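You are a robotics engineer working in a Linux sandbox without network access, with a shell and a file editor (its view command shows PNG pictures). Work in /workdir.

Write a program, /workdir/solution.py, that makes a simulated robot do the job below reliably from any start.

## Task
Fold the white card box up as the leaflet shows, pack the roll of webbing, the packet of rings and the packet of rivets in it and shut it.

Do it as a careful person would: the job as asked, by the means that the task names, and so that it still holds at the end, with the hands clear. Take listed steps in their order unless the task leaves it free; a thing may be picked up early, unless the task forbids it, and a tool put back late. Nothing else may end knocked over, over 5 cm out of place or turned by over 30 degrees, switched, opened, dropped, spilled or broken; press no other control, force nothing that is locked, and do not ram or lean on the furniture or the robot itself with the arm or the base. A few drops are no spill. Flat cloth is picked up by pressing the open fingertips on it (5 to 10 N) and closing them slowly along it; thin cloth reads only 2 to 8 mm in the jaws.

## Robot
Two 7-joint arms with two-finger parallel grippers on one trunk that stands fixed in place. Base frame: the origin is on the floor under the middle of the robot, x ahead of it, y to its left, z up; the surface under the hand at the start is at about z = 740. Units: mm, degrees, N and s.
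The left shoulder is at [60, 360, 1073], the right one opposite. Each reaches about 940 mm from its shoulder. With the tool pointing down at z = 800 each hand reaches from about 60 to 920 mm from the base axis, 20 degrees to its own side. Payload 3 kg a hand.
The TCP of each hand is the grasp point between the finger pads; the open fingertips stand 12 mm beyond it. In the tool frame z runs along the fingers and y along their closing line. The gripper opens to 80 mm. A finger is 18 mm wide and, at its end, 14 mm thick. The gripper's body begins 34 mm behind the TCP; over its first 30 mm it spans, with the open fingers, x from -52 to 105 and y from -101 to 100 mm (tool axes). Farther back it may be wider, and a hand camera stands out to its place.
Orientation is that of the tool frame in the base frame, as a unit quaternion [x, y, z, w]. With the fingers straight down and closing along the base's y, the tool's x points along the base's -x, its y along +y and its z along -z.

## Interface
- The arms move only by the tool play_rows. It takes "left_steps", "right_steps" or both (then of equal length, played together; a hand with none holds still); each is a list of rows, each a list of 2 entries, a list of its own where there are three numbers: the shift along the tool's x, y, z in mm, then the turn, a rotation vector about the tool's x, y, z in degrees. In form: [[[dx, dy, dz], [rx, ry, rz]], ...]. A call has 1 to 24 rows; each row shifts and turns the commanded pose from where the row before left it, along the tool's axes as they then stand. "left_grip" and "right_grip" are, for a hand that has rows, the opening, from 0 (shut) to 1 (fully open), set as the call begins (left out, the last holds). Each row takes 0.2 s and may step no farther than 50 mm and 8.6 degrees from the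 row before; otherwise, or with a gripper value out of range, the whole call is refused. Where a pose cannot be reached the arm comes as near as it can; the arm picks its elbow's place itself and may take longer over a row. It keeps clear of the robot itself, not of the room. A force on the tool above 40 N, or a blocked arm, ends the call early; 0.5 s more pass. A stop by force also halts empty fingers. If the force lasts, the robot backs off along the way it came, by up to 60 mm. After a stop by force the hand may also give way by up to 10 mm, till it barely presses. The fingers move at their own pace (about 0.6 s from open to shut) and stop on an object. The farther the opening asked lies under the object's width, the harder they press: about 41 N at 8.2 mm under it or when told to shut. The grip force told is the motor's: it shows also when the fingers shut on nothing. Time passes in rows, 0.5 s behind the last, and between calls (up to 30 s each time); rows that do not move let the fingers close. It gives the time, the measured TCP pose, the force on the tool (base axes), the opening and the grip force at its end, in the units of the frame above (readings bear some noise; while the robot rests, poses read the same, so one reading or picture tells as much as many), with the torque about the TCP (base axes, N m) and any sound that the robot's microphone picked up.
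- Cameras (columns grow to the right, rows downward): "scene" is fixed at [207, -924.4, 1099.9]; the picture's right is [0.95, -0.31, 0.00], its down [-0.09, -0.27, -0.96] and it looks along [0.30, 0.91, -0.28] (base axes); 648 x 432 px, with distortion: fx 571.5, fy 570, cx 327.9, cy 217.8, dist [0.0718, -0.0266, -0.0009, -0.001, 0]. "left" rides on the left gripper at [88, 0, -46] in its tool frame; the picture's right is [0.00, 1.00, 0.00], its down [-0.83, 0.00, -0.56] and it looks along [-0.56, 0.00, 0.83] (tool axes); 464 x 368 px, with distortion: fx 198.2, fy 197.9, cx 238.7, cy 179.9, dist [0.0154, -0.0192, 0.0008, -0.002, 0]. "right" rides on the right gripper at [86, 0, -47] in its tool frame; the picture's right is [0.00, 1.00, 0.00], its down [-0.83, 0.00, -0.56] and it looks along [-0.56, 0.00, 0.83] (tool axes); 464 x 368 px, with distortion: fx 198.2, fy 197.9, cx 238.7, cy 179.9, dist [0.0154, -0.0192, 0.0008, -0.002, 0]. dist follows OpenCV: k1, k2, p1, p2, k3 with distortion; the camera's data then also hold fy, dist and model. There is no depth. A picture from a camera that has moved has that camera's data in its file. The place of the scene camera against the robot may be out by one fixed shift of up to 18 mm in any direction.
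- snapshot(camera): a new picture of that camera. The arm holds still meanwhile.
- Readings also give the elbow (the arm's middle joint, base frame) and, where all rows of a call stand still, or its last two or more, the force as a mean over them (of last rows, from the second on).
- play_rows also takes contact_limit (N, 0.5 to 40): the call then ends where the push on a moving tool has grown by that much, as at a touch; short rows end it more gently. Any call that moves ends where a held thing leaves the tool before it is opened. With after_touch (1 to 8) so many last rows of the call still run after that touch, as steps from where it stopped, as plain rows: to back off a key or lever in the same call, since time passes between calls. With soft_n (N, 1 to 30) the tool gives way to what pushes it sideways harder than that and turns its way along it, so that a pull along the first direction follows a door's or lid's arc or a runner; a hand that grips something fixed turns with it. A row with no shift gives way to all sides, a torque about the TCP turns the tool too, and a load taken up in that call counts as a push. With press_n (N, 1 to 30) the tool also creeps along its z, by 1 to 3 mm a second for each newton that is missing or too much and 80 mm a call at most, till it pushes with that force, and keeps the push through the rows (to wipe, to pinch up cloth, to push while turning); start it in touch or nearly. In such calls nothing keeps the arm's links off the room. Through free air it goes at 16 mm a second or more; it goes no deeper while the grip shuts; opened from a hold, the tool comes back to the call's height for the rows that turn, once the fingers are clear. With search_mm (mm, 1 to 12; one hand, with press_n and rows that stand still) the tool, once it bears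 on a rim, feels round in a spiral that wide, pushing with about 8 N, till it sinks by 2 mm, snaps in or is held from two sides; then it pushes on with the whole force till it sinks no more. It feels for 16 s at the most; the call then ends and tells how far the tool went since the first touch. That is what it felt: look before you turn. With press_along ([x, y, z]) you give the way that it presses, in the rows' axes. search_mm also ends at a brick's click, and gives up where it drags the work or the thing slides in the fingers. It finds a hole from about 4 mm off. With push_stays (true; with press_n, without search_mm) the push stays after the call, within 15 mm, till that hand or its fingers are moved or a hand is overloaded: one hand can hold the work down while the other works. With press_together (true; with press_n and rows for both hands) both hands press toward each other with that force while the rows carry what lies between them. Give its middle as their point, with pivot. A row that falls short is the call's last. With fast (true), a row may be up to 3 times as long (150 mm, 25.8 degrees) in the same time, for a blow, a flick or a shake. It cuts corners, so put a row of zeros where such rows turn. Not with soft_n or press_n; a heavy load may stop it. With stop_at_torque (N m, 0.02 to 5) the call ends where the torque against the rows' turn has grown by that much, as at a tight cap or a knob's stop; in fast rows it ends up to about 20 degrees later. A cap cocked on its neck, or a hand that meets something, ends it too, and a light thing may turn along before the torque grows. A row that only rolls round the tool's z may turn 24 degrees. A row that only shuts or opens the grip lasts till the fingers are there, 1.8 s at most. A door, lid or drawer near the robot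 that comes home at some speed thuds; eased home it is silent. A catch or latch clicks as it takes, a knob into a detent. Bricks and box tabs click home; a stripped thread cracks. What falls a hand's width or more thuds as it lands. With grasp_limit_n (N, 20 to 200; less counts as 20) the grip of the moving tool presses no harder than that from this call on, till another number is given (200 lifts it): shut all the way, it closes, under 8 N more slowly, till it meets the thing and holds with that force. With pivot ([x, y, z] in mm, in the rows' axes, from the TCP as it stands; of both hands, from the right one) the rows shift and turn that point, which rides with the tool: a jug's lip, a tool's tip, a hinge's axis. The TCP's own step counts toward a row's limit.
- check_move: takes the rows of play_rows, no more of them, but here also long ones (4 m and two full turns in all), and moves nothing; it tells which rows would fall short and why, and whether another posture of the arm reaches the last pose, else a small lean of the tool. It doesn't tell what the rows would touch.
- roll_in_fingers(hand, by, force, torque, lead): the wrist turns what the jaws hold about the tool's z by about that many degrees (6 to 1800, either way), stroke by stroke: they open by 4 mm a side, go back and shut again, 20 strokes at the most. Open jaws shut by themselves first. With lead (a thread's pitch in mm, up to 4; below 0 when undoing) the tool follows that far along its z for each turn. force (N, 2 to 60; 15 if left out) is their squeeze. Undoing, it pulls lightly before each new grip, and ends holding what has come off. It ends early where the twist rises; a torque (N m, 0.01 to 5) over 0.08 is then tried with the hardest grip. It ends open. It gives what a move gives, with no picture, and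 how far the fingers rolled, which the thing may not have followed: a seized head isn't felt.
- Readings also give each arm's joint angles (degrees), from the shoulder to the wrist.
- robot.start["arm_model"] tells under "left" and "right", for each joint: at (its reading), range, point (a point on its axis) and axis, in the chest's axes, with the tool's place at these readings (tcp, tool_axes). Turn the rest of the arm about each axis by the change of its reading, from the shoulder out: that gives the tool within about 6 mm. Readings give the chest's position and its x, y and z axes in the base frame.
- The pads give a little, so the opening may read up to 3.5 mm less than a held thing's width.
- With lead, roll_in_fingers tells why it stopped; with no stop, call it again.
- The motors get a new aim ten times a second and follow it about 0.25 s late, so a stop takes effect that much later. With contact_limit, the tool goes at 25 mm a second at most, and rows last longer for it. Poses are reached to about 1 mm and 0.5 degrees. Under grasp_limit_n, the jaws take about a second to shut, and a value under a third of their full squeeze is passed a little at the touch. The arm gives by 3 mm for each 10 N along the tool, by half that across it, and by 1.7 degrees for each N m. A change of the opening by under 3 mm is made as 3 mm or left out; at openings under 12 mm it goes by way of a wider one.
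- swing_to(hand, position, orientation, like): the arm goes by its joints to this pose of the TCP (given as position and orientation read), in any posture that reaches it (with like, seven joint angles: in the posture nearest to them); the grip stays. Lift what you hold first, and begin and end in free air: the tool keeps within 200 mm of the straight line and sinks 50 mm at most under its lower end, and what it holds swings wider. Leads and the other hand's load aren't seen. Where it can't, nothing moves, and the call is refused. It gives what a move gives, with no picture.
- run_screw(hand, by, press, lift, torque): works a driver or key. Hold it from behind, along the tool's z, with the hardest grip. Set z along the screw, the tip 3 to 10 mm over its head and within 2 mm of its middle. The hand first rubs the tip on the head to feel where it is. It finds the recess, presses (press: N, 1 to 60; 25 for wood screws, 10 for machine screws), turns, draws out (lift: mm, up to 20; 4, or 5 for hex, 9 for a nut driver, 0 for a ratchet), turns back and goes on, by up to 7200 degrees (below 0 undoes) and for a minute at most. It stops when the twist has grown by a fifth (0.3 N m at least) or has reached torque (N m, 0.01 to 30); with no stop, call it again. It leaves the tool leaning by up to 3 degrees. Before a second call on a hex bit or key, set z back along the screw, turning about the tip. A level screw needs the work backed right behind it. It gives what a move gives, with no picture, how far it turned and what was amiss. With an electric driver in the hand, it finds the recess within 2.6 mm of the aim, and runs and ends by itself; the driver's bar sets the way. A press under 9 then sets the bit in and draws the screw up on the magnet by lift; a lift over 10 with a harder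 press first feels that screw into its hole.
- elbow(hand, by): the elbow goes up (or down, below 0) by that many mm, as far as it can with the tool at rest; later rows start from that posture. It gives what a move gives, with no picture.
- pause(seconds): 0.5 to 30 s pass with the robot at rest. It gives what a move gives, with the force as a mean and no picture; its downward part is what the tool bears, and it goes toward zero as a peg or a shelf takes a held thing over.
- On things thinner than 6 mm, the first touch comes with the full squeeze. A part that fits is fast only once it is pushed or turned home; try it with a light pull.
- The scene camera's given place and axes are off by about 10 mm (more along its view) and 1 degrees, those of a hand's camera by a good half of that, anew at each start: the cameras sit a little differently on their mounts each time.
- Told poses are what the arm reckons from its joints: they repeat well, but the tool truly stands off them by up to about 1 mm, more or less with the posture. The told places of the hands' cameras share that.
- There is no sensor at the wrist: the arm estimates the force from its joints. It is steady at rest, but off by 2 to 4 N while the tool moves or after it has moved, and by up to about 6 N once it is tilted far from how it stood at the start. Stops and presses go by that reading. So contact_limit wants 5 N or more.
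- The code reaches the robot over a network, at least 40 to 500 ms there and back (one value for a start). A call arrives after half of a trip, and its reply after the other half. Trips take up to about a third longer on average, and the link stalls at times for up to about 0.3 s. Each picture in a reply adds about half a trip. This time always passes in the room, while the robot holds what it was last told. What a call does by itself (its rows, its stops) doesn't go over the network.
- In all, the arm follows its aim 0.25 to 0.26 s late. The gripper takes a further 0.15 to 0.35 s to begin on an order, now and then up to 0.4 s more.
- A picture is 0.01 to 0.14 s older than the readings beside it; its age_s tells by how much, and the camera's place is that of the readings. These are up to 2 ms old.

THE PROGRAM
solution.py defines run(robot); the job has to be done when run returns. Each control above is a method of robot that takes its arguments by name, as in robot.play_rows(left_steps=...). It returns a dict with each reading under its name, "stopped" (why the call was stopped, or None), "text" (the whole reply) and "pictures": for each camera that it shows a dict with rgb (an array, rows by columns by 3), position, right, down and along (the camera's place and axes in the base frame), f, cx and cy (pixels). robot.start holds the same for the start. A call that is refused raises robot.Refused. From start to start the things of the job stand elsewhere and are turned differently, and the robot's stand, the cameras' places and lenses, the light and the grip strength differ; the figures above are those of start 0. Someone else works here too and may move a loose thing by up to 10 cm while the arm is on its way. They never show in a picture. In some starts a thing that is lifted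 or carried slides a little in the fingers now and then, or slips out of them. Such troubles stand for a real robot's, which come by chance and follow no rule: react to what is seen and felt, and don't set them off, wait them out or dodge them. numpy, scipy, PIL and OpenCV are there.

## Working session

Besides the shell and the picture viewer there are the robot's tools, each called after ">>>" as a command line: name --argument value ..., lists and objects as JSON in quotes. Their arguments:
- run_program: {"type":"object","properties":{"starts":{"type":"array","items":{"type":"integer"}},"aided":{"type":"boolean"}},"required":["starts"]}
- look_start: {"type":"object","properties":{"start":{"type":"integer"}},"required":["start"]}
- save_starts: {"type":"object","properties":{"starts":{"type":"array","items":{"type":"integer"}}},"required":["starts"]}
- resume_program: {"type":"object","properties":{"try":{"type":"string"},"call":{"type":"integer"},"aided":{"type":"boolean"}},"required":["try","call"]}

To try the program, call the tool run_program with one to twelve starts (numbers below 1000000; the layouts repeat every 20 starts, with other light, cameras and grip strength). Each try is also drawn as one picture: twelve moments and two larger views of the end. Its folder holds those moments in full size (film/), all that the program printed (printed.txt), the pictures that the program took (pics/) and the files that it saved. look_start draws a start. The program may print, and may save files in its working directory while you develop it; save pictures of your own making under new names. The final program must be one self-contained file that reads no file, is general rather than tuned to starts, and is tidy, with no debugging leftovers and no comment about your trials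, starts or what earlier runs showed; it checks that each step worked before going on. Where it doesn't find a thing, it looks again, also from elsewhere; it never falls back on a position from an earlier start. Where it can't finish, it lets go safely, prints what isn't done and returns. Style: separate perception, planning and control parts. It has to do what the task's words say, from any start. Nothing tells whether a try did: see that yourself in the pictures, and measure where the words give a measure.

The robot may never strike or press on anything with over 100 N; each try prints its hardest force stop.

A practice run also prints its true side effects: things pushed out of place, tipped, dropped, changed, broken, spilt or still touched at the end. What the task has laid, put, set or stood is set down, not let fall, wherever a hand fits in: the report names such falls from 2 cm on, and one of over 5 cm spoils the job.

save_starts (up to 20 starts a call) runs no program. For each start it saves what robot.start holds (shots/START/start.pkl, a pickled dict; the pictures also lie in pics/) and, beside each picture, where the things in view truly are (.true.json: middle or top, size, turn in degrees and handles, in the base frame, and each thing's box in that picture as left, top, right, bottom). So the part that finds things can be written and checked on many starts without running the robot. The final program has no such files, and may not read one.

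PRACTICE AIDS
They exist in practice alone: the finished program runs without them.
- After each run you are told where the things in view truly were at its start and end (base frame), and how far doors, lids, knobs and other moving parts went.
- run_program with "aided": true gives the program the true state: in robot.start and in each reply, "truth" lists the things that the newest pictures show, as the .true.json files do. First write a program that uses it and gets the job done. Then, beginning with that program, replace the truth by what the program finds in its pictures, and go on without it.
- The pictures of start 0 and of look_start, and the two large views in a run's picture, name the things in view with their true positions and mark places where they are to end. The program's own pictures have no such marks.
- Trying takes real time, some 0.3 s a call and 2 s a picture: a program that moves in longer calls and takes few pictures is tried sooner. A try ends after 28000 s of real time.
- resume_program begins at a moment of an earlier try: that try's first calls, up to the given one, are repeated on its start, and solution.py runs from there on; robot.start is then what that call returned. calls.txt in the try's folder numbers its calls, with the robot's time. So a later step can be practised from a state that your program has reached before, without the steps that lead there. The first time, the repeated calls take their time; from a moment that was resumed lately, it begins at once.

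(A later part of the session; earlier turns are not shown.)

```bash
cd /workdir && for s in 21 25 36 24; do echo "=== $s"; cat runs/113_start$s/printed.txt | head -30; grep -n -E "lay_lid|close_lid|bear_down" runs/113_start$s/trace.txt | tail -22 | cut -c1-210; done
```

```text
=== 21
moving the packet of rivets aside: the fingers missed the packet of rivets
[261] STOP ['succeeds', 'roll_front', 'bite'] stopped in row 2 (left hand): the force on the tool passed its limit at 40 N (the readings are from after the stop); the commanded pose is n
locking the front wall: stopped in row 2 (left hand): the force on the tool passed its limit at 40 N (the readings are from after the stop); the commanded pose is now the measured one
[296] STOP ['__enter__', 'pinching', 'work'] stopped in row 1 (left hand): the force on the tool passed its limit at 40 N (the readings are from after the stop); the commanded pose is n
[494] STOP ['act', 'stroke', 'work'] stopped in row 2 (left hand): the arm was blocked (hand on something outside); the commanded pose is now the measured one
[608] STOP ['succeeds', 'put_in', 'transfer'] stopped in row 7 (right hand): the held thing left the tool; the commanded pose is now the measured one
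packing the roll of webbing: stopped in row 7 (right hand): the held thing left the tool; the commanded pose is now the measured one
packing the packet of rivets: the box seems to have moved
[677] STOP ['rest', 'lift_off', 'work'] left hand out of reach, approached as far as the arm can: row 2 (row 2: the arm would meet the robot's body; short by 23.0 mm and 2.0 degree
[720] STOP ['close_lid', 'lay_lid_over', 'work'] stopped in row 16 (right hand): the force on the tool passed its limit at 40 N (the readings are from after the stop); the commanded pose is
DONE
446:533 play_rows bear_down/work | l p[337 182  66] q[ 30   6  10 164  67  10 -30] e[149 291 640] | r p[501 112  17] q[  16   55   33   92  -20   51 -121] e[ 334 -234  457]
462:551 play_rows bear_down/travel | l p[480 360 212] q[ -2 -11   2 151   1  40  -1] e[ 81 357 659] | r p[458  58  22] q[ 30  37  15 118 -20  27 -25] e[ 270 -214  536]
463:552 play_rows bear_down/work | l p[480 360 212] q[ -2 -11   2 151   1  40  -1] e[ 81 358 659] | r p[458  59  15] q[ 30  38  14 118 -20  26 -24] e[ 272 -212  533]
599:716 play_rows bear_down/travel | l p[480 360 212] q[ -8 -11   8 151   3  40  -2] e[ 81 351 659] | r p[ 449 -192   68] q[  32   14  -13  148   93   33 -147] e[ 201 -292  620]
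600:717 play_rows bear_down/work | l p[480 360 212] q[ -8 -11   8 151   3  40  -2] e[ 81 351 659] | r p[ 449 -193   67] q[  32   15  -13  148   94   33 -148] e[ 203 -291  619]
601:718 play_rows lay_lid_over/travel | l p[514 182 125] q[  14   12    2  138   52   39 -128] e[203 322 624] | r p[ 449 -193   66] q[  32   15  -13  148   93   33 -148] e[ 203 -291  618]
602:719 play_rows lay_lid_over/work | l p[492  55 183] q[  22    8    9  135   49   36 -110] e[171 301 634] | r p[ 450 -193   66] q[  32   15  -13  148   93   33 -148] e[ 203 -291  618]
603:720 play_rows lay_lid_over/work | l p[478 -22 146] q[ 33  17   8 129  34  28 -88] e[196 258 612] | r p[ 449 -195   65] q[  32   15  -13  148   94   33 -148] e[ 203 -292  618]
604:721 play_rows lay_lid_over/work | l p[479 -21 146] q[ 33  17   8 129  34  28 -88] e[197 258 611] | r p[ 448 -194   65] q[  32   15  -13  148   94   33 -149] e[ 204 -291  618]
605:722 play_rows lay_lid_over/work | l p[470 -74 119] q[ 43  24   3 122  18  28 -69] e[207 217 587] | r p[ 448 -194   65] q[  32   15  -13  148   94   34 -149] e[ 205 -292  618]
606:723 play_rows lay_lid_over/work | l p[470 -76 118] q[ 43  24   3 122  18  28 -69] e[207 216 587] | r p[ 444 -222   75] q[  32   11  -14  151   86   29 -142] e[ 190 -303  627]
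607:724 play_rows lay_lid_over/work | l p[468 -89  91] q[ 44  29   3 120  18  26 -69] e[218 201 570] | r p[ 444 -222   75] q[  32   11  -14  151   86   29 -142] e[ 190 -303  627]
608:725 play_rows lay_lid_over/work | l p[468 -89  91] q[ 44  29   3 120  18  26 -69] e[219 201 570] | r p[ 450 -186   76] q[  34   13  -11  148   88   27 -140] e[ 192 -290  623]
609:726 play_rows lay_lid_over/work | l p[467 -91  83] q[ 44  30   4 119  18  25 -69] e[222 197 565] | r p[ 450 -187   76] q[  34   13  -11  148   88   27 -140] e[ 192 -290  623]
610:727 play_rows close_lid/lay_lid_over | l p[467 -92  82] q[ 44  30   4 119  18  25 -69] e[222 197 565] | r p[ 441 -240   76] q[  30   10  -15  152   84   30 -143] e[ 187 -311  630]
611:728 play_rows close_lid/work | l p[467 -92  78] q[ 44  31   4 119  18  24 -69] e[224 196 563] | r p[ 441 -239   76] q[  30   10  -15  152   84   30 -143] e[ 187 -311  630]
612:729 play_rows close_lid/work | l p[467 -93  75] q[ 44  31   4 119  18  24 -69] e[225 194 561] | r p[ 441 -239   76] q[  30   10  -15  152   84   30 -143] e[ 187 -311  630]
613:730 play_rows close_lid/work | l p[467 -93  71] q[ 44  32   4 118  18  24 -69] e[227 193 559] | r p[ 441 -239   76] q[  30   10  -15  152   84   30 -143] e[ 187 -311  630]
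614:731 play_rows close_lid/work | l p[467 -94  68] q[ 44  32   4 118  18  24 -69] e[228 191 557] | r p[ 441 -239   76] q[  30   10  -15  152   84   30 -143] e[ 187 -311  630]
615:732 play_rows close_lid/work | l p[467 -94  64] q[ 44  33   4 118  18  23 -69] e[229 190 555] | r p[ 441 -239   76] q[  30   10  -15  152   84   30 -143] e[ 187 -311  630]
616:733 pause close_lid/wait | l p[467 -94  64] q[ 44  33   4 118  18  23 -69] e[229 190 555] | r p[ 441 -239   76] q[  30   10  -15  152   84   30 -143] e[ 187 -311  630]
617:734 play_rows shut/close_lid | l p[466 -94  94] q[ 44  29   4 119  17  26 -68] e[218 201 570] | r p[ 441 -239   76] q[  30   10  -15  152   84   30 -143] e[ 187 -311  630]
=== 25
[50] STOP ['succeeds', 'park', 'transfer'] stopped in row 5 (right hand): the held thing left the tool; the commanded pose is now the measured one
moving the packet of rings aside: stopped in row 5 (right hand): the held thing left the tool; the commanded pose is now the measured one
[387] STOP ['rest', 'lift_off', 'work'] left hand out of reach, approached as far as the arm can: row 3 (row 3: the arm would meet the robot's body; short by 6.0 mm and 1.0 degrees
[388] STOP ['rest', 'lift_off', 'work'] left hand out of reach, approached as far as the arm can: row 1 (row 1: the arm would meet the robot's body; short by 6.0 mm and 1.0 degrees
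[389] STOP ['rest', 'lift_off', 'work'] left hand out of reach, approached as far as the arm can: row 1 (row 1: the arm would meet the robot's body; short by 5.0 mm and 1.0 degrees
folding the far wing: left hand out of reach, approached as far as the arm can: row 1 (row 1: the arm would meet the robot's body; short by 5.0 mm and 1.0 degrees)
[414] STOP ['rest', 'lift_off', 'work'] left hand out of reach, approached as far as the arm can: row 3 (row 3: the arm would meet the robot's body; short by 6.0 mm and 1.0 degrees
[415] STOP ['rest', 'lift_off', 'work'] left hand out of reach, approached as far as the arm can: row 1 (row 1: the arm would meet the robot's body; short by 7.0 mm and 1.0 degrees
[416] STOP ['rest', 'lift_off', 'work'] left hand out of reach, approached as far as the arm can: row 1 (row 1: the arm would meet the robot's body; short by 7.0 mm and 1.0 degrees
folding the far wing: left hand out of reach, approached as far as the arm can: row 1 (row 1: the arm would meet the robot's body; short by 7.0 mm and 1.0 degrees)
[457] STOP ['act', 'stroke', 'work'] stopped in row 7 (left hand): the arm was blocked (hand on something outside); the commanded pose is now the measured one
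[598] STOP ['close_lid', 'lay_lid_over', 'work'] stopped in row 16 (right hand): the force on the tool passed its limit at 40 N (the readings are from after the stop); the commanded pose is
DONE
372:447 play_rows bear_down/work | l p[327 177  21] q[ 32  16   3 164   4   3 -70] e[197 270 615] | r p[479 106  17] q[  14   53   34   99  -21   47 -115] e[ 332 -243  470]
400:477 play_rows bear_down/travel | l p[480 360 212] q[ -2 -11   2 151   0  40   0] e[ 82 357 659] | r p[438  57  21] q[ 31  36  15 122 -20  25 -17] e[ 262 -212  543]
401:478 play_rows bear_down/work | l p[480 360 212] q[ -2 -11   2 151   0  40   0] e[ 82 357 659] | r p[438  57  15] q[ 32  36  14 121 -20  24 -16] e[ 264 -210  539]
496:594 play_rows bear_down/travel | l p[480 360 212] q[ -2 -11   2 151   0  40   0] e[ 81 358 659] | r p[ 444 -195   69] q[  34   14  -14  149   94   33 -148] e[ 198 -293  621]
497:595 play_rows bear_down/work | l p[480 360 212] q[ -2 -11   2 151   0  40   0] e[ 81 358 659] | r p[ 444 -196   65] q[  33   14  -14  149   94   34 -149] e[ 202 -291  619]
498:596 play_rows lay_lid_over/travel | l p[509 180 125] q[  20   12   -4  138   54   40 -129] e[200 315 625] | r p[ 444 -196   64] q[  33   14  -14  149   94   34 -149] e[ 202 -291  619]
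499:597 play_rows lay_lid_over/work | l p[487  52 183] q[  29    8    3  135   51   36 -110] e[167 297 635] | r p[ 444 -197   64] q[  33   14  -14  149   94   34 -149] e[ 202 -291  619]
500:598 play_rows lay_lid_over/work | l p[476 -20 147] q[ 38  16   3 130  38  28 -92] e[189 253 613] | r p[ 445 -197   65] q[  33   14  -14  149   94   34 -149] e[ 202 -291  619]
501:599 play_rows lay_lid_over/work | l p[475 -20 147] q[ 38  16   3 130  38  28 -91] e[189 253 613] | r p[ 445 -197   64] q[  33   15  -14  149   94   34 -149] e[ 203 -291  619]
502:600 play_rows lay_lid_over/work | l p[465 -80 118] q[ 48  24  -1 122  22  29 -72] e[199 209 587] | r p[ 445 -197   64] q[  33   15  -14  149   94   34 -149] e[ 203 -291  619]
503:601 play_rows lay_lid_over/work | l p[466 -79 118] q[ 48  24  -1 122  22  28 -72] e[200 209 586] | r p[ 438 -226   76] q[  33   10  -15  152   86   29 -143] e[ 186 -304  629]
504:602 play_rows lay_lid_over/work | l p[463 -92  92] q[ 48  28   0 120  23  26 -72] e[210 194 571] | r p[ 438 -225   76] q[  33   10  -15  152   86   29 -143] e[ 186 -304  629]
505:603 play_rows lay_lid_over/work | l p[463 -92  92] q[ 48  29   0 120  23  26 -72] e[210 194 571] | r p[ 444 -190   76] q[  35   12  -12  149   89   27 -140] e[ 188 -290  625]
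506:604 play_rows lay_lid_over/work | l p[463 -95  83] q[ 48  30   0 119  23  25 -72] e[213 190 566] | r p[ 444 -190   76] q[  35   12  -12  149   89   27 -140] e[ 188 -290  625]
507:605 play_rows close_lid/lay_lid_over | l p[462 -95  82] q[ 48  30   0 119  23  25 -72] e[213 190 566] | r p[ 436 -242   77] q[  31   10  -16  153   85   30 -144] e[ 184 -311  631]
508:606 play_rows close_lid/work | l p[462 -96  80] q[ 48  30   0 119  23  25 -72] e[215 188 564] | r p[ 436 -242   76] q[  31   10  -16  153   85   30 -144] e[ 184 -311  631]
509:607 play_rows close_lid/work | l p[462 -97  75] q[ 48  31   0 118  23  25 -72] e[216 186 561] | r p[ 436 -242   76] q[  31   10  -16  153   85   30 -144] e[ 184 -311  631]
510:608 play_rows close_lid/work | l p[462 -96  72] q[ 48  31   1 118  23  24 -72] e[218 185 560] | r p[ 436 -242   76] q[  31   10  -16  153   85   30 -144] e[ 184 -311  631]
511:609 play_rows close_lid/work | l p[462 -98  68] q[ 48  32   1 118  23  24 -72] e[219 184 557] | r p[ 436 -242   76] q[  31   10  -16  153   85   30 -144] e[ 184 -311  631]
512:610 play_rows close_lid/work | l p[462 -98  65] q[ 48  32   1 118  23  24 -72] e[221 183 555] | r p[ 436 -242   76] q[  31   10  -16  153   85   30 -144] e[ 184 -311  631]
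513:611 pause close_lid/wait | l p[462 -98  65] q[ 48  32   1 118  23  24 -72] e[221 183 555] | r p[ 436 -242   76] q[  31   10  -16  153   85   30 -144] e[ 184 -311  631]
514:612 play_rows shut/close_lid | l p[462 -97  94] q[ 48  29   0 119  22  26 -71] e[210 194 571] | r p[ 436 -242   76] q[  31   10  -16  153   85   30 -144] e[ 184 -311  631]
=== 36
[72] STOP ['act', 'stroke', 'bite'] stopped in row 3 (right hand): the force on the tool passed its limit at 40 N (the readings are from after the stop); the commanded pose is 
folding the near side: stopped in row 3 (right hand): the force on the tool passed its limit at 40 N (the readings are from after the stop); the commanded pose is now the measured one
[104] STOP ['act', 'stroke', 'bite'] stopped in row 3 (right hand): the force on the tool passed its limit at 40 N (the readings are from after the stop); the commanded pose is 
folding the near side: stopped in row 3 (right hand): the force on the tool passed its limit at 40 N (the readings are from after the stop); the commanded pose is now the measured one
[571] STOP ['close_lid', 'lay_lid_over', 'work'] stopped in row 17 (right hand): the force on the tool passed its limit at 40 N (the readings are from after the stop); the commanded pose is
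DONE
354:421 play_rows bear_down/work | l p[313 169  21] q[ 32  15   5 166   6   2 -64] e[192 267 617] | r p[471 112  17] q[  16   53   34   98  -21   48 -118] e[ 330 -237  469]
377:446 play_rows bear_down/travel | l p[480 360 212] q[ -2 -11   3 151   1  40   0] e[ 81 357 659] | r p[429  60  22] q[ 32  35  15 122 -20  25 -21] e[ 258 -211  546]
378:447 play_rows bear_down/work | l p[480 360 212] q[ -2 -11   3 151   1  40   0] e[ 81 357 659] | r p[428  60  15] q[ 33  36  14 122 -21  24 -20] e[ 260 -208  541]
477:567 play_rows bear_down/travel | l p[480 360 212] q[ -2 -11   2 151   1  40   0] e[ 81 358 659] | r p[ 408 -195   70] q[  45   11  -23  154   99   34 -151] e[ 177 -288  629]
478:568 play_rows bear_down/work | l p[480 360 212] q[ -2 -11   2 151   1  40   0] e[ 82 358 659] | r p[ 408 -194   66] q[  45   12  -23  154  100   34 -152] e[ 181 -286  627]
479:569 play_rows lay_lid_over/travel | l p[474 182 124] q[  26    8   -8  144   57   38 -132] e[178 316 634] | r p[ 408 -195   66] q[  45   12  -23  154  100   34 -152] e[ 181 -286  627]
480:570 play_rows lay_lid_over/work | l p[452  60 180] q[  34    3   -1  142   54   35 -112] e[145 304 643] | r p[ 408 -195   66] q[  45   12  -23  154  100   34 -152] e[ 181 -286  627]
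481:571 play_rows lay_lid_over/work | l p[439 -23 146] q[ 43  13   1 135  40  26 -91] e[170 255 622] | r p[ 408 -197   65] q[  44   12  -23  154  100   35 -152] e[ 181 -287  627]
482:572 play_rows lay_lid_over/work | l p[439 -21 147] q[ 43  13   1 135  40  26 -91] e[169 256 623] | r p[ 408 -194   65] q[  45   12  -23  154  100   34 -152] e[ 181 -285  627]
483:573 play_rows lay_lid_over/work | l p[428 -77 118] q[ 52  21  -2 128  24  25 -72] e[180 212 598] | r p[ 408 -194   65] q[  45   12  -23  154  100   34 -152] e[ 181 -285  627]
484:574 play_rows lay_lid_over/work | l p[429 -76 118] q[ 52  21  -2 128  24  25 -72] e[180 213 598] | r p[ 403 -223   76] q[  45    7  -24  157   91   28 -146] e[ 166 -303  637]
485:575 play_rows lay_lid_over/work | l p[426 -90  92] q[ 52  26  -1 125  25  23 -72] e[191 196 583] | r p[ 403 -222   76] q[  45    7  -24  157   91   28 -146] e[ 166 -303  637]
486:576 play_rows lay_lid_over/work | l p[426 -90  92] q[ 52  25  -1 125  25  23 -72] e[191 196 583] | r p[ 409 -187   77] q[  47    9  -21  154   94   27 -143] e[ 168 -287  633]
487:577 play_rows lay_lid_over/work | l p[426 -92  83] q[ 51  27   0 125  25  22 -72] e[195 191 577] | r p[ 409 -188   76] q[  47    9  -21  154   94   27 -143] e[ 168 -287  633]
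488:578 play_rows close_lid/lay_lid_over | l p[426 -93  82] q[ 52  27   0 125  25  22 -72] e[195 190 577] | r p[ 400 -239   77] q[  42    6  -24  158   89   29 -147] e[ 164 -312  639]
489:579 play_rows close_lid/work | l p[426 -93  79] q[ 51  28   0 124  25  22 -72] e[197 189 575] | r p[ 400 -239   77] q[  42    6  -24  158   89   28 -147] e[ 164 -312  639]
490:580 play_rows close_lid/work | l p[426 -94  75] q[ 51  28   0 124  25  21 -72] e[198 187 573] | r p[ 400 -239   77] q[  42    6  -24  158   89   28 -147] e[ 164 -312  639]
491:581 play_rows close_lid/work | l p[426 -94  72] q[ 51  29   0 124  26  21 -72] e[200 186 571] | r p[ 400 -239   77] q[  42    6  -24  158   89   28 -147] e[ 164 -312  639]
492:582 play_rows close_lid/work | l p[426 -94  68] q[ 51  29   1 124  26  20 -72] e[201 184 569] | r p[ 400 -239   77] q[  42    6  -24  158   89   28 -147] e[ 164 -312  639]
493:583 play_rows close_lid/work | l p[425 -95  65] q[ 51  30   1 124  26  20 -72] e[203 183 567] | r p[ 400 -239   77] q[  42    6  -24  158   89   28 -147] e[ 164 -312  639]
494:584 pause close_lid/wait | l p[425 -95  65] q[ 51  30   1 124  26  20 -72] e[203 183 567] | r p[ 400 -239   77] q[  42    6  -24  158   89   28 -147] e[ 164 -312  639]
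495:585 play_rows shut/close_lid | l p[426 -95  94] q[ 52  26   0 125  24  23 -70] e[191 195 582] | r p[ 400 -239   77] q[  42    6  -24  158   89   28 -147] e[ 164 -312  639]
=== 24
packing the packet of rivets: the box seems to have moved
DONE
295:352 play_rows bear_down/travel | l p[ 540 -106   23] q[  15   58   32   86  -19   54 -120] e[341 237 444] | r p[ 387 -177   20] q[ 26  19   3 156   0   8 -72] e[ 220 -279  606]
296:353 play_rows bear_down/work | l p[ 539 -106   17] q[  16   58   32   86  -20   54 -120] e[342 235 441] | r p[ 387 -177   20] q[ 26  19   3 156   0   8 -72] e[ 220 -279  606]
319:378 play_rows bear_down/travel | l p[493 -59  22] q[ 29  40  15 113 -19  30 -21] e[281 215 524] | r p[ 480 -360  212] q[ -1 -11   1 151   0  40   0] e[  81 -359  659]
320:379 play_rows bear_down/work | l p[493 -58  15] q[ 29  41  14 113 -19  29 -21] e[284 213 521] | r p[ 480 -360  212] q[ -1 -11   1 151   0  40   0] e[  81 -359  659]
425:507 play_rows bear_down/travel | l p[438 194  69] q[  38   13  -18  150   97   33 -149] e[192 288 623] | r p[ 480 -360  212] q[ -1 -11   1 151   0  40   0] e[  81 -359  659]
426:508 play_rows bear_down/work | l p[438 194  64] q[  38   14  -18  150   98   34 -150] e[197 285 620] | r p[ 480 -360  212] q[ -1 -11   1 151   0  40   0] e[  81 -359  659]
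427:509 play_rows lay_lid_over/travel | l p[438 195  64] q[  38   14  -18  150   98   34 -150] e[197 285 620] | r p[ 516 -179  124] q[  20   13   -4  137   52   41 -130] e[ 205 -314  622]
428:510 play_rows lay_lid_over/work | l p[438 195  64] q[  38   14  -18  150   98   34 -150] e[197 285 620] | r p[489 -52 182] q[  28    8    3  135   50   38 -111] e[ 170 -297  634]
429:511 play_rows lay_lid_over/work | l p[438 195  64] q[  38   14  -18  150   98   34 -150] e[197 285 620] | r p[463  74 121] q[ 50  24  -4 122  24  30 -75] e[ 194 -209  590]
430:512 play_rows lay_lid_over/work | l p[438 195  64] q[  38   14  -18  150   98   34 -150] e[197 285 620] | r p[462  78 117] q[ 50  24  -3 122  24  29 -75] e[ 195 -206  587]
431:513 play_rows lay_lid_over/work | l p[432 225  76] q[  38   10  -19  153   89   29 -144] e[180 301 631] | r p[462  78 117] q[ 50  24  -3 122  24  29 -75] e[ 196 -206  587]
432:514 play_rows lay_lid_over/work | l p[431 224  76] q[  38   10  -19  153   89   28 -144] e[180 301 631] | r p[459  91  91] q[ 50  28  -2 120  24  27 -75] e[ 205 -191  572]
433:515 play_rows lay_lid_over/work | l p[439 188  77] q[  40   12  -16  150   91   27 -140] e[183 287 626] | r p[459  91  91] q[ 50  28  -2 120  24  27 -75] e[ 205 -191  572]
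434:516 play_rows lay_lid_over/work | l p[439 189  76] q[  40   12  -16  150   91   27 -140] e[183 287 626] | r p[459  94  82] q[ 50  30  -2 119  24  26 -75] e[ 209 -186  566]
435:517 play_rows close_lid/lay_lid_over | l p[427 241  77] q[  36    9  -20  154   87   29 -144] e[178 309 633] | r p[459  94  82] q[ 50  30  -2 119  25  26 -75] e[ 209 -186  566]
436:518 play_rows close_lid/work | l p[427 241  77] q[  36    9  -20  154   87   29 -144] e[178 309 633] | r p[459  95  78] q[ 50  30  -1 119  25  26 -75] e[ 211 -185  564]
437:519 play_rows close_lid/work | l p[427 240  77] q[  36    9  -20  154   87   29 -144] e[178 309 633] | r p[459  95  74] q[ 50  31  -1 119  25  25 -75] e[ 212 -183  561]
438:520 play_rows close_lid/work | l p[427 240  77] q[  36    9  -20  154   87   29 -144] e[178 309 633] | r p[459  96  71] q[ 50  31  -1 119  25  25 -75] e[ 213 -182  560]
439:521 play_rows close_lid/work | l p[427 240  77] q[  36    9  -20  154   87   29 -144] e[178 309 633] | r p[459  96  67] q[ 50  32  -1 118  25  25 -76] e[ 215 -181  558]
440:522 play_rows close_lid/work | l p[427 240  77] q[  36    9  -20  154   87   29 -144] e[178 309 633] | r p[459  96  64] q[ 50  32  -1 118  25  24 -76] e[ 216 -180  556]
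441:523 pause close_lid/wait | l p[427 241  77] q[  36    9  -20  154   87   29 -144] e[178 309 633] | r p[459  96  64] q[ 49  32  -1 118  25  24 -76] e[ 216 -180  556]
442:524 play_rows shut/close_lid | l p[427 241  77] q[  36    9  -20  154   87   29 -144] e[178 309 633] | r p[458  96  93] q[ 50  29  -2 119  24  27 -74] e[ 206 -190  571]
```

```bash
cd /workdir && cat dev/dl.py | head -20; for s in 21 25 27 24; do echo "=== $s"; sed -n '/== raising the back/,/== folding the far wing/p' runs/113_start$s/log.txt | cut -c1-200; done; cat dev/t11.py
```

```text
def fine(tag=''):
    rig=JOB.rig; SPY.snapshot(camera='scene'); a=truth_angles(rig.mirror); f,r,i=[a.get(k,np.nan) for k in('front wall','rim','inner wall')]
    t=51*heading(f)+7*heading(f+r)+53*heading(f+r+i); b=SPY.fresh.get('white card box',{})
    note(f'{tag:14s} fw {f:.1f} r {r:.1f} iw {i:.1f} tab {-t[0]:.1f} {t[1]+1.4:.1f} s {a.get("near side",0):.0f} {a.get("far side",0):.0f} tilt {b.get("tilt")} bw {a.get("back wall")} l {a.get("lid")} gap {rig.gap(LEFT)} {rig.gap(RIGHT)} g {rig.reading(RIGHT,"gripper_force")} clicks {rig.clicks}',
         *[f'{h[0]} lag{rig.lag(h)} F{np.array(rig.reading(h,"wrist_force"))}' for h in HANDS if rig.aim[h][2]<190])
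=== 21
[362] == raising the back wall
[366] approach 0.76 [-3.   0.6  0. ] -0.4
[369] held           fw 89.4 r 87.6 iw 91.6 tab 7.8 -0.2 s 89 89 tilt 0 bw 0.0 l None gap 70.0 2.8 g 27.0 clicks 2 r lag[1.1 0.4 0.6] F[ 1.5 -0.7  1.2]
[372] tipped         fw 89.4 r 87.6 iw 91.6 tab 7.8 -0.2 s 90 89 tilt 89 bw 88.7 l 0.2 gap 70.0 2.8 g 27.0 clicks 2 r lag[0.7 2.  1.5] F[-0.9  1.1  1.9]
[376] tipped         fw 89.4 r 87.5 iw 91.7 tab 7.8 -0.2 s 90 89 tilt 38 bw 36.7 l None gap 70.0 2.8 g 26.7 clicks 2 r lag[0.8 0.7 0.6] F[-0.4  0.5 -1.1]
[378] free           fw 89.4 r 87.5 iw 91.7 tab 7.8 -0.2 s 90 0 tilt 0 bw 38.6 l None gap 70.0 44.5 g 0.1 clicks 2 r lag[0.6 0.7 0.5] F[-0.3  0.6 -0.7]
[383] track 0.87
[383] inspect t=790 box 447.0 -94.3 -5.0 err 0.0 0.7 -0.0 | est b=0 bw=39 | true bw=39
[387] approach 0.81 [-0.1  2.   0. ] -0.2
[390] held           fw 89.4 r 87.5 iw 91.7 tab 7.8 -0.2 s 90 89 tilt 0 bw 38.6 l -0.4 gap 70.0 2.8 g 27.2 clicks 2 r lag[0.3 0.4 0.3] F[ 1.4 -1.5  1.4]
[393] tipped         fw 89.4 r 87.5 iw 91.7 tab 7.8 -0.2 s 90 89 tilt 93 bw 90.5 l 2.3 gap 70.0 2.8 g 27.1 clicks 2 r lag[0.3 2.2 1.8] F[-2.4  3.   1.8]
[397] tipped         fw 89.4 r 87.4 iw 91.7 tab 7.8 -0.2 s 90 89 tilt 42 bw 41.5 l -0.0 gap 70.0 2.8 g 27.4 clicks 2 r lag[0.3 0.9 0.5] F[ 1.4  2.2 -0.4]
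[399] free           fw 89.4 r 87.4 iw 91.7 tab 7.8 -0.2 s 90 89 tilt 39 bw 39.7 l -0.2 gap 70.0 44.5 g 0.0 clicks 2 r lag[0.5 0.6 0.4] F[1.  2.2 0.2]
[404] track 0.94
[404] inspect t=851 box 445.4 -92.9 -5.0 err -0.9 0.4 0.0 | est b=39 bw=39 | true b=39
[404] == folding the far wing
=== 25
[312] == raising the back wall
[316] approach 0.95 [-1.1 -0.6  0. ] -0.4
[319] held           fw 89.4 r 86.5 iw 92.6 tab 7.8 -0.1 s 89 89 tilt 0 bw -0.0 l None gap 70.0 2.8 g 24.5 clicks 2 r lag[0.4 0.  1. ] F[-1.1  0.7  1.9]
[322] tipped         fw 89.4 r 86.5 iw 92.7 tab 7.7 -0.1 s 90 89 tilt 86 bw 85.9 l -0.1 gap 70.0 2.8 g 24.0 clicks 2 r lag[0.2 2.1 4. ] F[-0.9 -1.3  8.2]
[326] tipped         fw 89.4 r 86.5 iw 92.7 tab 7.7 -0.1 s 90 89 tilt 35 bw 34.7 l None gap 70.0 2.8 g 24.2 clicks 2 r lag[0.  0.4 0.8] F[-1.3  0.7 -0.8]
[328] free           fw 89.4 r 86.5 iw 92.7 tab 7.7 -0.1 s 90 0 tilt 0 bw 37.2 l None gap 70.0 44.2 g 0.0 clicks 2 r lag[-0.2  0.9  0.5] F[-0.4 -0.6 -0.2]
[333] track 0.81
[333] inspect t=626 box 405.7 -91.2 -10.1 err 1.7 -0.2 -0.1 | est b=0 bw=37 | true bw=37
[337] approach 0.98 [-1.1 -0.3  0. ] -0.0
[340] held           fw 89.4 r 86.4 iw 92.7 tab 7.8 -0.1 s 90 89 tilt 0 bw 37.1 l -0.6 gap 70.0 2.8 g 23.8 clicks 2 r lag[ 0.5 -0.   0.2] F[-1.5  0.   0.9]
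[343] tipped         fw 89.4 r 86.4 iw 92.8 tab 7.7 -0.1 s 90 89 tilt 93 bw 90.2 l 2.5 gap 70.0 2.8 g 23.9 clicks 2 r lag[0.  1.7 1.9] F[-0.7 -1.5  1.6]
[347] tipped         fw 89.4 r 86.4 iw 92.8 tab 7.7 -0.1 s 90 89 tilt 42 bw 41.8 l -0.0 gap 70.0 2.8 g 24.1 clicks 2 r lag[0.1 1.1 0.9] F[-0.7  0.7 -1.1]
[349] free           fw 89.4 r 86.4 iw 92.8 tab 7.7 -0.1 s 90 89 tilt 40 bw 39.9 l -0.2 gap 70.0 44.2 g 0.2 clicks 2 r lag[-0.1  0.4  0.7] F[-0.9  0.2 -1.2]
[354] track 0.96
[354] inspect t=682 box 406.7 -90.0 -10.2 err 2.2 1.0 -0.2 | est b=39 bw=39 | true bw=40 b=40
[354] == folding the far wing
=== 27
[259] == raising the back wall
[263] approach 0.85 [-1.6  0.9  0. ] -0.3
[266] held           fw 89.4 r 87.7 iw 91.5 tab 7.8 -0.2 s 89 89 tilt 0 bw 0.0 l None gap 70.1 2.6 g 27.9 clicks 2 r lag[ 0.2 -0.   0.2] F[-0.8 -0.9 -0.5]
[269] free           fw 89.4 r 87.7 iw 91.5 tab 7.8 -0.2 s 90 89 tilt 0 bw -0.0 l None gap 70.1 44.4 g 0.1 clicks 2 r lag[ 0.3 -0.1  0.2] F[-0.5 -1.6  0.1]
[275] approach 0.69 [-1.2 -0.3  0. ] -0.2
[278] held           fw 89.4 r 87.7 iw 91.5 tab 7.8 -0.2 s 90 89 tilt 0 bw -0.0 l None gap 70.1 2.6 g 27.0 clicks 2 r lag[ 0.7 -0.1 -0. ] F[-1.3 -1.7  0.4]
[281] tipped         fw 89.4 r 87.7 iw 91.5 tab 7.8 -0.2 s 90 89 tilt 89 bw 89.0 l 0.1 gap 70.1 2.6 g 26.7 clicks 2 r lag[0.7 1.5 1.7] F[-0.9 -1.3  3.2]
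[285] tipped         fw 89.4 r 87.6 iw 91.6 tab 7.8 -0.2 s 90 89 tilt 38 bw 37.3 l -0.4 gap 70.1 2.6 g 26.1 clicks 2 r lag[0.4 0.5 0.2] F[-0.4 -1.1 -0.7]
[287] free           fw 89.4 r 87.6 iw 91.6 tab 7.8 -0.2 s 90 89 tilt 0 bw 38.7 l -0.4 gap 70.1 43.7 g 0.1 clicks 2 r lag[0.5 0.4 0.1] F[-0.3 -1.1 -0.1]
[292] track 0.89
[292] inspect t=602 box 505.9 -113.7 -10.1 err -0.1 1.3 -0.1 | est b=0 bw=39 | true bw=39
[296] approach 0.84 [0.4 1.2 0. ] 0.1
[299] held           fw 89.4 r 87.6 iw 91.6 tab 7.8 -0.2 s 90 89 tilt 0 bw 38.5 l None gap 70.1 2.6 g 27.2 clicks 2 r lag[ 0.  -0.4 -0. ] F[-1.9  0.3 -1. ]
[302] tipped         fw 89.4 r 87.6 iw 91.6 tab 7.8 -0.2 s 90 89 tilt 93 bw 90.5 l 2.3 gap 70.1 2.6 g 27.3 clicks 2 r lag[-0.1  1.2  1.5] F[-1.2 -2.   3.3]
[306] tipped         fw 89.4 r 87.5 iw 91.7 tab 7.8 -0.2 s 90 89 tilt 42 bw 41.9 l -0.0 gap 70.1 2.6 g 26.6 clicks 2 r lag[-0.2  0.3  0.2] F[-1.3 -1.6  0. ]
[308] free           fw 89.4 r 87.5 iw 91.7 tab 7.8 -0.2 s 90 89 tilt 40 bw 39.8 l -0.2 gap 70.1 43.7 g 0.0 clicks 2 r lag[-0.1  0.4  0.2] F[-1.  -1.5  0.5]
[313] track 0.98
[313] inspect t=661 box 504.6 -112.9 -10.3 err 0.1 1.1 -0.3 | est b=40 bw=40 | true b=40
[313] == folding the far wing
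=== 24
[251] == raising the back wall
[255] approach 0.54 [0.  2.2 0. ] -0.3
[258] held           fw 89.5 r 85.5 iw 93.7 tab 7.7 0.0 s 89 89 tilt 0 bw -0.0 l None gap 69.9 2.5 g 41.9 clicks 2 r lag[-0.3  0.2 -0.1] F[-1.1  0.1 -0.1]
[261] tipped         fw 89.5 r 85.5 iw 93.7 tab 7.7 0.0 s 90 89 tilt 91 bw 90.5 l 0.9 gap 69.9 2.5 g 42.1 clicks 2 r lag[0.3 2.  3.3] F[-1.6 -2.9  5.7]
[265] tipped         fw 89.5 r 85.4 iw 93.7 tab 7.8 0.0 s 90 89 tilt 41 bw 40.6 l None gap 69.9 2.5 g 42.2 clicks 2 r lag[ 0.1  0.6 -0.3] F[-1.7 -2.3 -0.9]
[267] free           fw 89.5 r 85.4 iw 93.7 tab 7.8 0.0 s 90 89 tilt 39 bw 39.4 l None gap 69.9 43.7 g 0.1 clicks 2 r lag[ 0.3  0.8 -0.3] F[-1.6 -2.3 -0.2]
[272] track 0.91
[272] inspect t=609 box 458.6 -102.1 -11.2 err -0.8 -1.2 -0.2 | est b=39 bw=39 | true bw=39 b=39
[272] == folding the far wing
from sites import *
for n in range(20):
    s,f,c=site(n); W=S.choose_stations(s); p=W[S.PACKING]; t=W[S.TIPPING]
    print(n,[(w.x,int(w.y),int(w.yaw)) for w in W.values()],'| lane support',s.support(p.to_work(S.LANE)).round(),'room',round(s.room(p.to_work(S.rim_points(S.PACKING.room[0]))).min()),'reach',[round(S.reach(h,p,x)) for h,x in S.PACKING.spots],[round(S.reach(h,t,x)) for h,x in S.TIPPING.spots])
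```

```bash
cd /workdir && cat dev/sub.py && ls runs/113_start25/*.pkl | grep '/c' | tr '\n' ' ' && ls runs/113_start21/*.pkl | grep '/c' | tr '\n' ' '; sed -n 305,313p runs/113_start25/calls.txt | cut -c1-120; sed -n 706,716p runs/113_start21/calls.txt | cut -c1-120; tail -22 runs/113_start21/log.txt | cut -c1-220
```

```text
def sub(f,a,b,n=1):
    s=open(f).read(); assert s.count(a)>=1,(f,a); open(f,'w').write(s.replace(a,b) if n==0 else s.replace(a,b,n))
def between(f,a,b,new):
    s=open(f).read(); i=s.index(a); k=s.index(b,i+1) if b else len(s); open(f,'w').write(s[:i]+new+s[k:])
A,B,V,P,C,J,G=['/workdir/src/'+n+'.py' for n in('a_base','b_model','c_percept','d_plan','e_control','f_job','g_run')]
runs/113_start25/c020.pkl runs/113_start25/c116.pkl runs/113_start25/c155.pkl runs/113_start25/c173.pkl runs/113_start25/c192.pkl runs/113_start25/c222.pkl runs/113_start25/c240.pkl runs/113_start25/c312.pkl runs/113_start25/c333.pkl runs/113_start25/c354.pkl runs/113_start25/c397.pkl runs/113_start25/c424.pkl runs/113_start25/c472.pkl runs/113_start25/c497.pkl runs/113_start25/c525.pkl runs/113_start21/c020.pkl runs/113_start21/c122.pkl runs/113_start21/c162.pkl runs/113_start21/c181.pkl runs/113_start21/c200.pkl runs/113_start21/c230.pkl runs/113_start21/c248.pkl runs/113_start21/c273.pkl runs/113_start21/c362.pkl runs/113_start21/c383.pkl runs/113_start21/c404.pkl runs/113_start21/c441.pkl runs/113_start21/c462.pkl runs/113_start21/c510.pkl runs/113_start21/c546.pkl runs/113_start21/c571.pkl runs/113_start21/c599.pkl runs/113_start21/c619.pkl runs/113_start21/c684.pkl 305 558.9 s play_rows
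306 562.4 s play_rows
307 563.3 s swing_to
308 564.4 s play_rows
309 566.6 s play_rows
310 567.8 s swing_to
311 570.1 s play_rows
312 570.3 s snapshot
313 572.8 s play_rows
706 1497.1 s play_rows
707 1499.3 s play_rows
708 1500.7 s play_rows
709 1500.9 s snapshot
710 1505.4 s play_rows
711 1508.3 s swing_to
712 1511.2 s play_rows
713 1511.5 s snapshot
714 1514.6 s play_rows
715 1515.6 s swing_to
716 1519.7 s play_rows
[619] inspect t=1320 box 464.3 -103.8 -9.8 err 1.3 1.2 0.2 | est bw=36 | true 
[625] picked roll of webbing 52.4 52 Frame(x=np.float64(506.51532676757296), y=np.float64(-424.31621502975486), yaw=np.float64(0.44248120719339246), z=0.0) 0.6
[625] carry [[96, -309, 15], [69, -273, 15], [42, -237, 16], [14, -202, 16], [-13, -166, 16], [-20, -123, 69], [-28, -80, 69], [-35, -38, 70]]
[628] approach 0.7 [ 0.9 -1.1  0. ] 0.2
[634] rides 0.0 1147
[636] == packing the packet of rings
[648] picked packet of rings 45.4 46 Frame(x=np.float64(386.427651162855), y=np.float64(-488.5073669923694), yaw=np.float64(101.09817508252809), z=0.0) 0.4
[648] carry [[-11, -392, 15], [-19, -349, 15], [-26, -306, 16], [-33, -263, 16], [-41, -221, 16], [-48, -178, 16], [-39, -135, 69], [-30, -91, 69], [-21, -48, 69], [-12, -5, 68], [-3, 38, 69]]
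[651] approach 0.59 [ 0.4 -0.4  0. ] -0.2
[656] == packing the packet of rivets
[664] picked packet of rivets 39.2 40 Frame(x=np.float64(362.2940735681904), y=np.float64(358.8028467833356), yaw=np.float64(91.10845909441971), z=0.0) 0.6
[664] carry [[-179, 438, 15], [-174, 424, 16], [-169, 409, 17], [-164, 395, 17], [-160, 370, 18], [-160, 326, 18], [-160, 282, 18], [-160, 237, 18], [-160, 193, 18], [-160, 148, 18], [-160, 104, 18], [-160, 60, 18], [-13
[668] approach 0.52 [-6.4  0.2  0. ] 0.1
[684] track 0.85
[684] inspect t=1451 box 464.5 -103.3 -9.8 err 1.5 1.7 0.2 | est bw=36 | true 
[684]     goods ebbing [-42.5  -7.8] 9 h20 m0.4  rings [-1.7 53.3] 0 h20 m0.7
[701] picked packet of rivets 39.2 40 Frame(x=np.float64(360.4756438048556), y=np.float64(358.18525182761556), yaw=np.float64(91.09058196369504), z=0.0) 0.8
[701] carry [[-181, 437, 15], [-175, 423, 16], [-170, 409, 17], [-164, 394, 17], [-160, 370, 18], [-160, 326, 18], [-160, 282, 18], [-160, 237, 18], [-160, 193, 18], [-160, 148, 18], [-160, 104, 18], [-160, 60, 18], [-13
[709] == checking the packing
[713] == shutting the lid
[746] fit_shut 0.8852459016393442 [np.float64(87.7), np.float64(92.0)]
[750] fit_shut 0.9380530973451328 [np.float64(87.1), np.float64(92.0)]
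```

```bash
cd /workdir && sed -n 1,410p src/c_percept.py | grep -n "^def \|^class \|    def " ; cat dev/arm.py | head -60
```

```text
12:class View:
19:    def __init__(self, picture, hand_pose, gap, mirror, mount):
37:    def _own_hand(self, pose, gap):
48:    def _colours(self):
60:    def mirror(self):
64:    def camera(self, mount=None):
68:    def project(self, points, mount=None):
73:    def rays(self, pixels):
76:    def on_plane(self, pixels, z):
80:    def cover(self, slabs):
89:def sample(image, pixels, order=1):
94:def edge_points(outline, spacing=5.0):
111:def bounding_planes(name):
126:def shows_white(view, box, pixels):
142:def placed_edges(box):
150:class Matches:
158:    def errors(self, points, mount):
162:def match_outline(view, box, reach, panels=PANELS):
193:def fit_box(views, box, creases=(), panels=PANELS, mounts=(), reaches=(6, 3, 2)):
198:    def unpack(values):
202:    def errors(values):
215:        def cost(trial, scale=reach / 4):
225:class TableMap:
230:    def __init__(self, views):
244:    def cells(self, points):
248:    def footprint(self, bodies):
256:def find_blank(views):
274:def family(names):
283:def best_guess(view, box, guesses):
287:    def score(bent):
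294:def relocate(view, box, span):
305:def track_box(view, box, unknowns):
324:def fit_shut(view, box):
335:class Sighting:
341:    def corners(self):
345:def ways_up(goods):
350:def colour_masks(view, goods):
362:def rides_along(goods, before, after):
370:def coloured_patches(view, goods):
388:def find_goods(view, goods, floor=0.0):
400:            def errors(values):
"""offline arm model: IK with upright elbow, rough link shapes"""
import sys,pickle,numpy as np
sys.path.insert(0,'/workdir/dev')
from pt import load
from scipy.optimize import least_squares
from scipy.spatial import cKDTree
S=load('a_base','b_model','c_percept','d_plan')
AM=pickle.load(open('/workdir/shots/0/start.pkl','rb'))['arm_model']['right']
AX=np.array(AM['axis']); AX/=np.linalg.norm(AX,axis=1)[:,None]; PT=np.array(AM['point'])+[0,0,333]; Q0=np.array(AM['at']); RG=np.array(AM['range'])
TCP=np.array(AM['tcp'])+[0,0,333]; TA=np.array(AM['tool_axes']).T
def rod(a,t):
    K=np.array([[0,-a[2],a[1]],[a[2],0,-a[0]],[-a[1],a[0],0]]); return np.eye(3)+np.sin(t)*K+(1-np.cos(t))*K@K
def fk(q):
    R=np.eye(3); t=np.zeros(3); out=[]
    for a,p,d in zip(AX,PT,np.radians(q-Q0)):
        r=rod(a,d); t=R@(p-r@p)+t; R=R@r; out.append((R,t))
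    return out
def M(pose): return pose*[1,-1,1,-1,1,-1]+[0,0,0,360,0,0]
def ik(hand,pose,q=None,swivel=0):
    if hand=='left': pose=M(pose)
    A=S.attitude(pose)
    def f(q):
        o=fk(q); R,t=o[6]; E=o[2][0]@PT[3]+o[2][1]-PT[0]; W=o[4][0]@PT[5]+o[4][1]-PT[0]
        n=np.array([-W[1],W[0],0])/np.hypot(*W[:2]); D=(R@TA)@A.T
        return np.r_[R@TCP+t-pose[:3],200*(D-np.eye(3)).ravel(),.02*(E@n+swivel)]
    if q is None:
        b=S.bearing(pose[:2]-PT[0,:2]); q=np.array([b,25,0,125,0,30,np.clip(b-(pose[3]-180),-200,110)])
    else: q=np.r_[q[:6],np.clip(S.bearing(pose[:2]-PT[0,:2])-(pose[3]-180),-200,110)]
    r=least_squares(f,np.clip(q,RG[:,0]+2.1,RG[:,1]-2.1),bounds=(RG[:,0]+2,RG[:,1]-2),xtol=1e-4,ftol=1e-4,max_nfev=40)
    return r.x,np.linalg.norm(r.fun[:-1])
def cyl(c,a,r,l0,l1,d=7):
    a=S.unit(a); u=S.unit(np.cross(a,[.3,.5,.8])); v=np.cross(a,u); P=[]
    for rr,ls in [(r,np.linspace(l0,l1,int(abs(l1-l0)/d)+2))]+[(x,(l0,l1)) for x in np.arange(0.1,r,d)]:
        th=np.linspace(0,2*np.pi,int(6.3*rr/d)+1,endpoint=False)
        for l in ls: P.append(c+l*a+rr*(np.outer(np.cos(th),u)+np.outer(np.sin(th),v)))
    return np.vstack(P)
def boxp(c,A,lo,hi,d=7):
    g=np.stack(np.meshgrid(*[np.linspace(a,b,int((b-a)/d)+2) for a,b in zip(lo,hi)],indexing='ij'),-1).reshape(-1,3)
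    return c+g[((g==lo)|(g==hi)).any(1)]@A.T
W=PT[5]; y6=AX[5]; z5=AX[4]; x5=np.cross(y6,z5)
L5=np.vstack([cyl(W,y6,50,45,115),cyl(W,y6,35,115,128),boxp(W,np.c_[x5,y6,z5],[-35,60,-150],[35,112,0]),boxp(W,np.c_[x5,y6,z5],[-40,30,-220],[40,85,-150]),cyl(W,z5,55,-330,-200)])
L6=np.vstack([cyl(W,y6,48,-50,45),cyl(PT[6],AX[6],44,-189,-55)])
HAND=np.vstack([cyl(PT[6],AX[6],44,-55,0),boxp(TCP,TA,[-32,-101,-100],[32,101,-34]),boxp(TCP,TA,[32,-20,-70],[105,20,-34]),boxp(TCP,TA,[-52,-20,-64],[-32,20,-34])])
def shape(hand,q):
    o=fk(q); P=[L@o[k][0].T+o[k][1] for k,L in((4,L5),(5,L6),(6,HAND))]
    return [p*[1,-1,1] for p in P] if hand=='left' else P
def clear(ql,qr):
    a,b=shape('left',ql),shape('right',qr); la=np.concatenate([[k]*len(p) for k,p in zip('56h',a)]); lb=np.concatenate([[k]*len(p) for k,p in zip('56h',b)])
    d,i=cKDTree(np.vstack(a)).query(np.vstack(b),distance_upper_bound=120); k=d.argmin()
    return (d[k],la[i[k]]+lb[k]) if np.isfinite(d[k]) else (120,'--')
if __name__=='__main__':
    ql=np.array([24.9,33.3,11.8,125.1,1.0,28.2,-132.9]); qr=np.array([29.1,16.8,17.8,153.4,-14.4,14.0,-42.1])
    for q in(ql,qr): R,t=fk(q)[6]; print(R@TCP+t)
    print(clear(ql,qr),clear(ql,np.array([31.8,16.9,15.7,153.6,-12.4,13.5,-43.3])))
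    f=S.Frame(440,-10,12.5); c=S.NEAR_SIDE.swapped(); q1,e=ik('left',c.holder.over(f,0)); print(q1,e)
    for p in S.plan_bite(c,f.carry(c.hinge))[0][::3]: q2,e=ik('right',p); print(q2,round(e,1),clear(q1,q2))
```

```bash
cd /workdir && grep -E "^(38[4-9]|39[0-3]|45[2-9]) " runs/113_start25/trace.txt | cut -c1-200; echo; grep -E "^(67[2-9]|49[0-6]) " runs/113_start21/trace.txt | cut -c1-200; grep -h found runs/113_start2[15]/log.txt
```

```text
384 play_rows rest/travel | l p[330 160  17] q[ -48   48   63  158 -118   46  113] e[288 506 515] | r p[ 479 -319  212] q[-41 -16  48 150  19  42 -24] e[  76 -293  652]
385 play_rows rest/travel | l p[330 160  17] q[ -48   48   63  158 -118   46  113] e[288 506 515] | r p[ 479 -360  212] q[-46 -16  47 150  17  42 -12] e[  81 -295  652]
386 swing_to straighten/_swing | l p[330 160  17] q[ -48   48   63  158 -118   46  113] e[288 506 515] | r p[ 480 -360  212] q[ -3 -11   3 151   1  40  -1] e[  82 -357  659]
387 play_rows lift_off/work | l p[329 161  75] q[-62  41  79 162 -90  40  92] e[236 517 559] | r p[ 480 -360  212] q[ -3 -11   3 151   1  40  -1] e[  82 -357  659]
388 play_rows lift_off/work | l p[329 162  76] q[-62  42  79 162 -89  40  92] e[235 518 559] | r p[ 480 -360  212] q[ -3 -11   3 151   1  40  -1] e[  81 -357  659]
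389 play_rows lift_off/work | l p[329 162  76] q[-62  42  79 162 -89  40  92] e[235 518 559] | r p[ 480 -360  212] q[ -3 -11   3 151   1  40  -1] e[  81 -357  659]
390 play_rows rest/unfold | l p[330 160  76] q[-57  44  79 156 -71  50  81] e[253 507 552] | r p[ 480 -360  212] q[ -3 -11   3 151   1  40  -1] e[  81 -357  659]
391 play_rows lift_off/work | l p[332 159 110] q[-64  43  90 158 -65  54  77] e[229 521 562] | r p[ 480 -360  212] q[ -3 -11   3 151   1  40  -1] e[  82 -357  659]
392 play_rows rest/travel | l p[332 160 205] q[-77  52 112 157 -52  69  72] e[185 567 553] | r p[ 480 -360  212] q[ -3 -11   3 151   1  40  -1] e[  82 -357  659]
393 swing_to fix_aim/_swing | l p[332 158 205] q[-77  52 111 156 -52  69  72] e[187 565 553] | r p[ 480 -360  212] q[ -3 -11   3 151   1  40  -1] e[  81 -357  659]
452 play_rows bite/work | l p[313 180  13] q[ 32  17   4 166   4   1 -69] e[202 267 612] | r p[480 106  17] q[  14   53   34   99  -21   47 -115] e[ 332 -243  470]
453 play_rows stroke/bite | l p[331 177  45] q[ 31   9   3 165   3   9 -69] e[172 288 631] | r p[482 105  17] q[  14   53   34   99  -21   47 -115] e[ 333 -243  470]
454 play_rows bite/work | l p[304 181  57] q[ 31   4   6 170   5   8 -68] e[145 299 642] | r p[482 105  17] q[  14   53   34   99  -21   47 -115] e[ 333 -243  470]
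455 play_rows act/stroke | l p[308 190  15] q[ 38  18  10 164  56  -3 -18] e[189 241 608] | r p[482 105  17] q[  14   53   34   99  -21   47 -115] e[ 333 -243  470]
456 play_rows stroke/work | l p[379 180  37] q[-13  25  48 160  55 -14 -34] e[252 342 597] | r p[481 106  17] q[  14   53   34   99  -21   46 -115] e[ 332 -243  470]
457 play_rows stroke/work | l p[388 178  27] q[  7  24  32 156  61 -12 -35] e[244 293 595] | r p[481 106  17] q[  14   53   34   99  -21   47 -115] e[ 332 -243  470]
458 play_rows stroke/work | l p[388 178  27] q[  7  24  32 156  61 -12 -35] e[244 293 595] | r p[481 106  17] q[  14   53   34   99  -21   47 -115] e[ 333 -244  469]
459 play_rows stroke/work | l p[390 177  20] q[ 21  23  19 156  52 -11 -25] e[234 266 593] | r p[481 106  17] q[  14   53   34   99  -21   47 -115] e[ 333 -243  469]

490 play_rows stroke/bite | l p[345 170  45] q[ 28  11   5 163   3  10 -64] e[179 288 628] | r p[503 112  17] q[  16   55   33   92  -20   51 -121] e[ 335 -234  456]
491 play_rows bite/work | l p[318 171  57] q[ 29   6   8 168   5   9 -64] e[154 296 639] | r p[503 112  17] q[  16   55   33   92  -20   51 -121] e[ 335 -234  456]
492 play_rows act/stroke | l p[322 181  15] q[ 44  18   2 162  49  -1  -8] e[186 235 607] | r p[503 112  17] q[  16   55   33   92  -20   51 -121] e[ 335 -234  457]
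493 play_rows stroke/work | l p[393 176  36] q[-10  26  46 155  64 -14 -38] e[256 333 593] | r p[503 112  17] q[  16   55   33   92  -20   51 -121] e[ 335 -234  456]
494 play_rows stroke/work | l p[394 176  36] q[ -8  25  45 155  65 -14 -38] e[254 329 594] | r p[503 112  18] q[  16   55   33   92  -21   51 -121] e[ 334 -234  457]
495 play_rows stroke/work | l p[393 176  35] q[ -8  26  45 155  64 -14 -38] e[256 330 593] | r p[503 112  17] q[  16   55   33   92  -21   51 -121] e[ 335 -234  457]
496 play_rows stroke/work | l p[402 174  21] q[ 27  23  11 155  46  -8 -14] e[227 256 594] | r p[502 112  17] q[  16   55   33   92  -21   51 -121] e[ 335 -234  457]
672 play_rows let_go/grip | l p[362 358  22] q[ 128  -21 -147  160  -81   11  -29] e[205 473 603] | r p[ 481 -360  212] q[  1 -11  -1 151   0  40   0] e[  82 -361  659]
673 play_rows rest/travel | l p[362 358  22] q[ 128  -21 -147  160  -81   11  -29] e[205 473 603] | r p[ 481 -360  212] q[  1 -11  -1 151   0  40   0] e[  82 -361  659]
674 swing_to fix_aim/_swing | l p[362 358  22] q[ 128  -21 -147  160  -81   11  -29] e[205 473 603] | r p[ 481 -360  212] q[  1 -11  -1 151   0  40   0] e[  82 -361  659]
675 play_rows rest/travel | l p[362 358  22] q[ 128  -21 -147  160  -81   11  -29] e[205 473 603] | r p[ 481 -360  212] q[  1 -11  -1 151   0  40   0] e[  82 -361  659]
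676 swing_to straighten/_swing | l p[362 358  22] q[ 128  -21 -147  160  -81   11  -29] e[205 473 603] | r p[ 481 -360  212] q[  1 -11  -1 151   0  40   0] e[  82 -361  659]
677 play_rows lift_off/work | l p[361 358  49] q[ 116  -14 -132  166  -62   12  -45] e[172 450 626] | r p[ 481 -360  212] q[  1 -11  -1 151   0  40   0] e[  82 -361  659]
678 play_rows lift_off/work | l p[364 359 110] q[ 124   17 -115  167   32   32 -111] e[ 89 268 645] | r p[ 481 -360  212] q[  1 -11  -1 151   0  40   0] e[  82 -361  659]
679 play_rows rest/travel | l p[364 359 205] q[ 136   39 -130  164   34   58 -115] e[-10 204 612] | r p[ 481 -360  212] q[  1 -11  -1 151   0  40   0] e[  81 -361  659]
[20] found [ 481.3 -180.6    4.3] [(445, -105.0, -5.0), (375, -105.0, -5.0), (350, -105.0, -10.0), (445, -105.0, -5.0), (465, -105.0, -10.0)] mirror 1
[20] found [440.5  -9.4  12.1] [(405, -105.0, -10.0), (375, -105.0, -10.0), (345, -105.0, -5.0), (405, -105.0, -10.0), (460, -105.0, -10.0)] mirror 1
```

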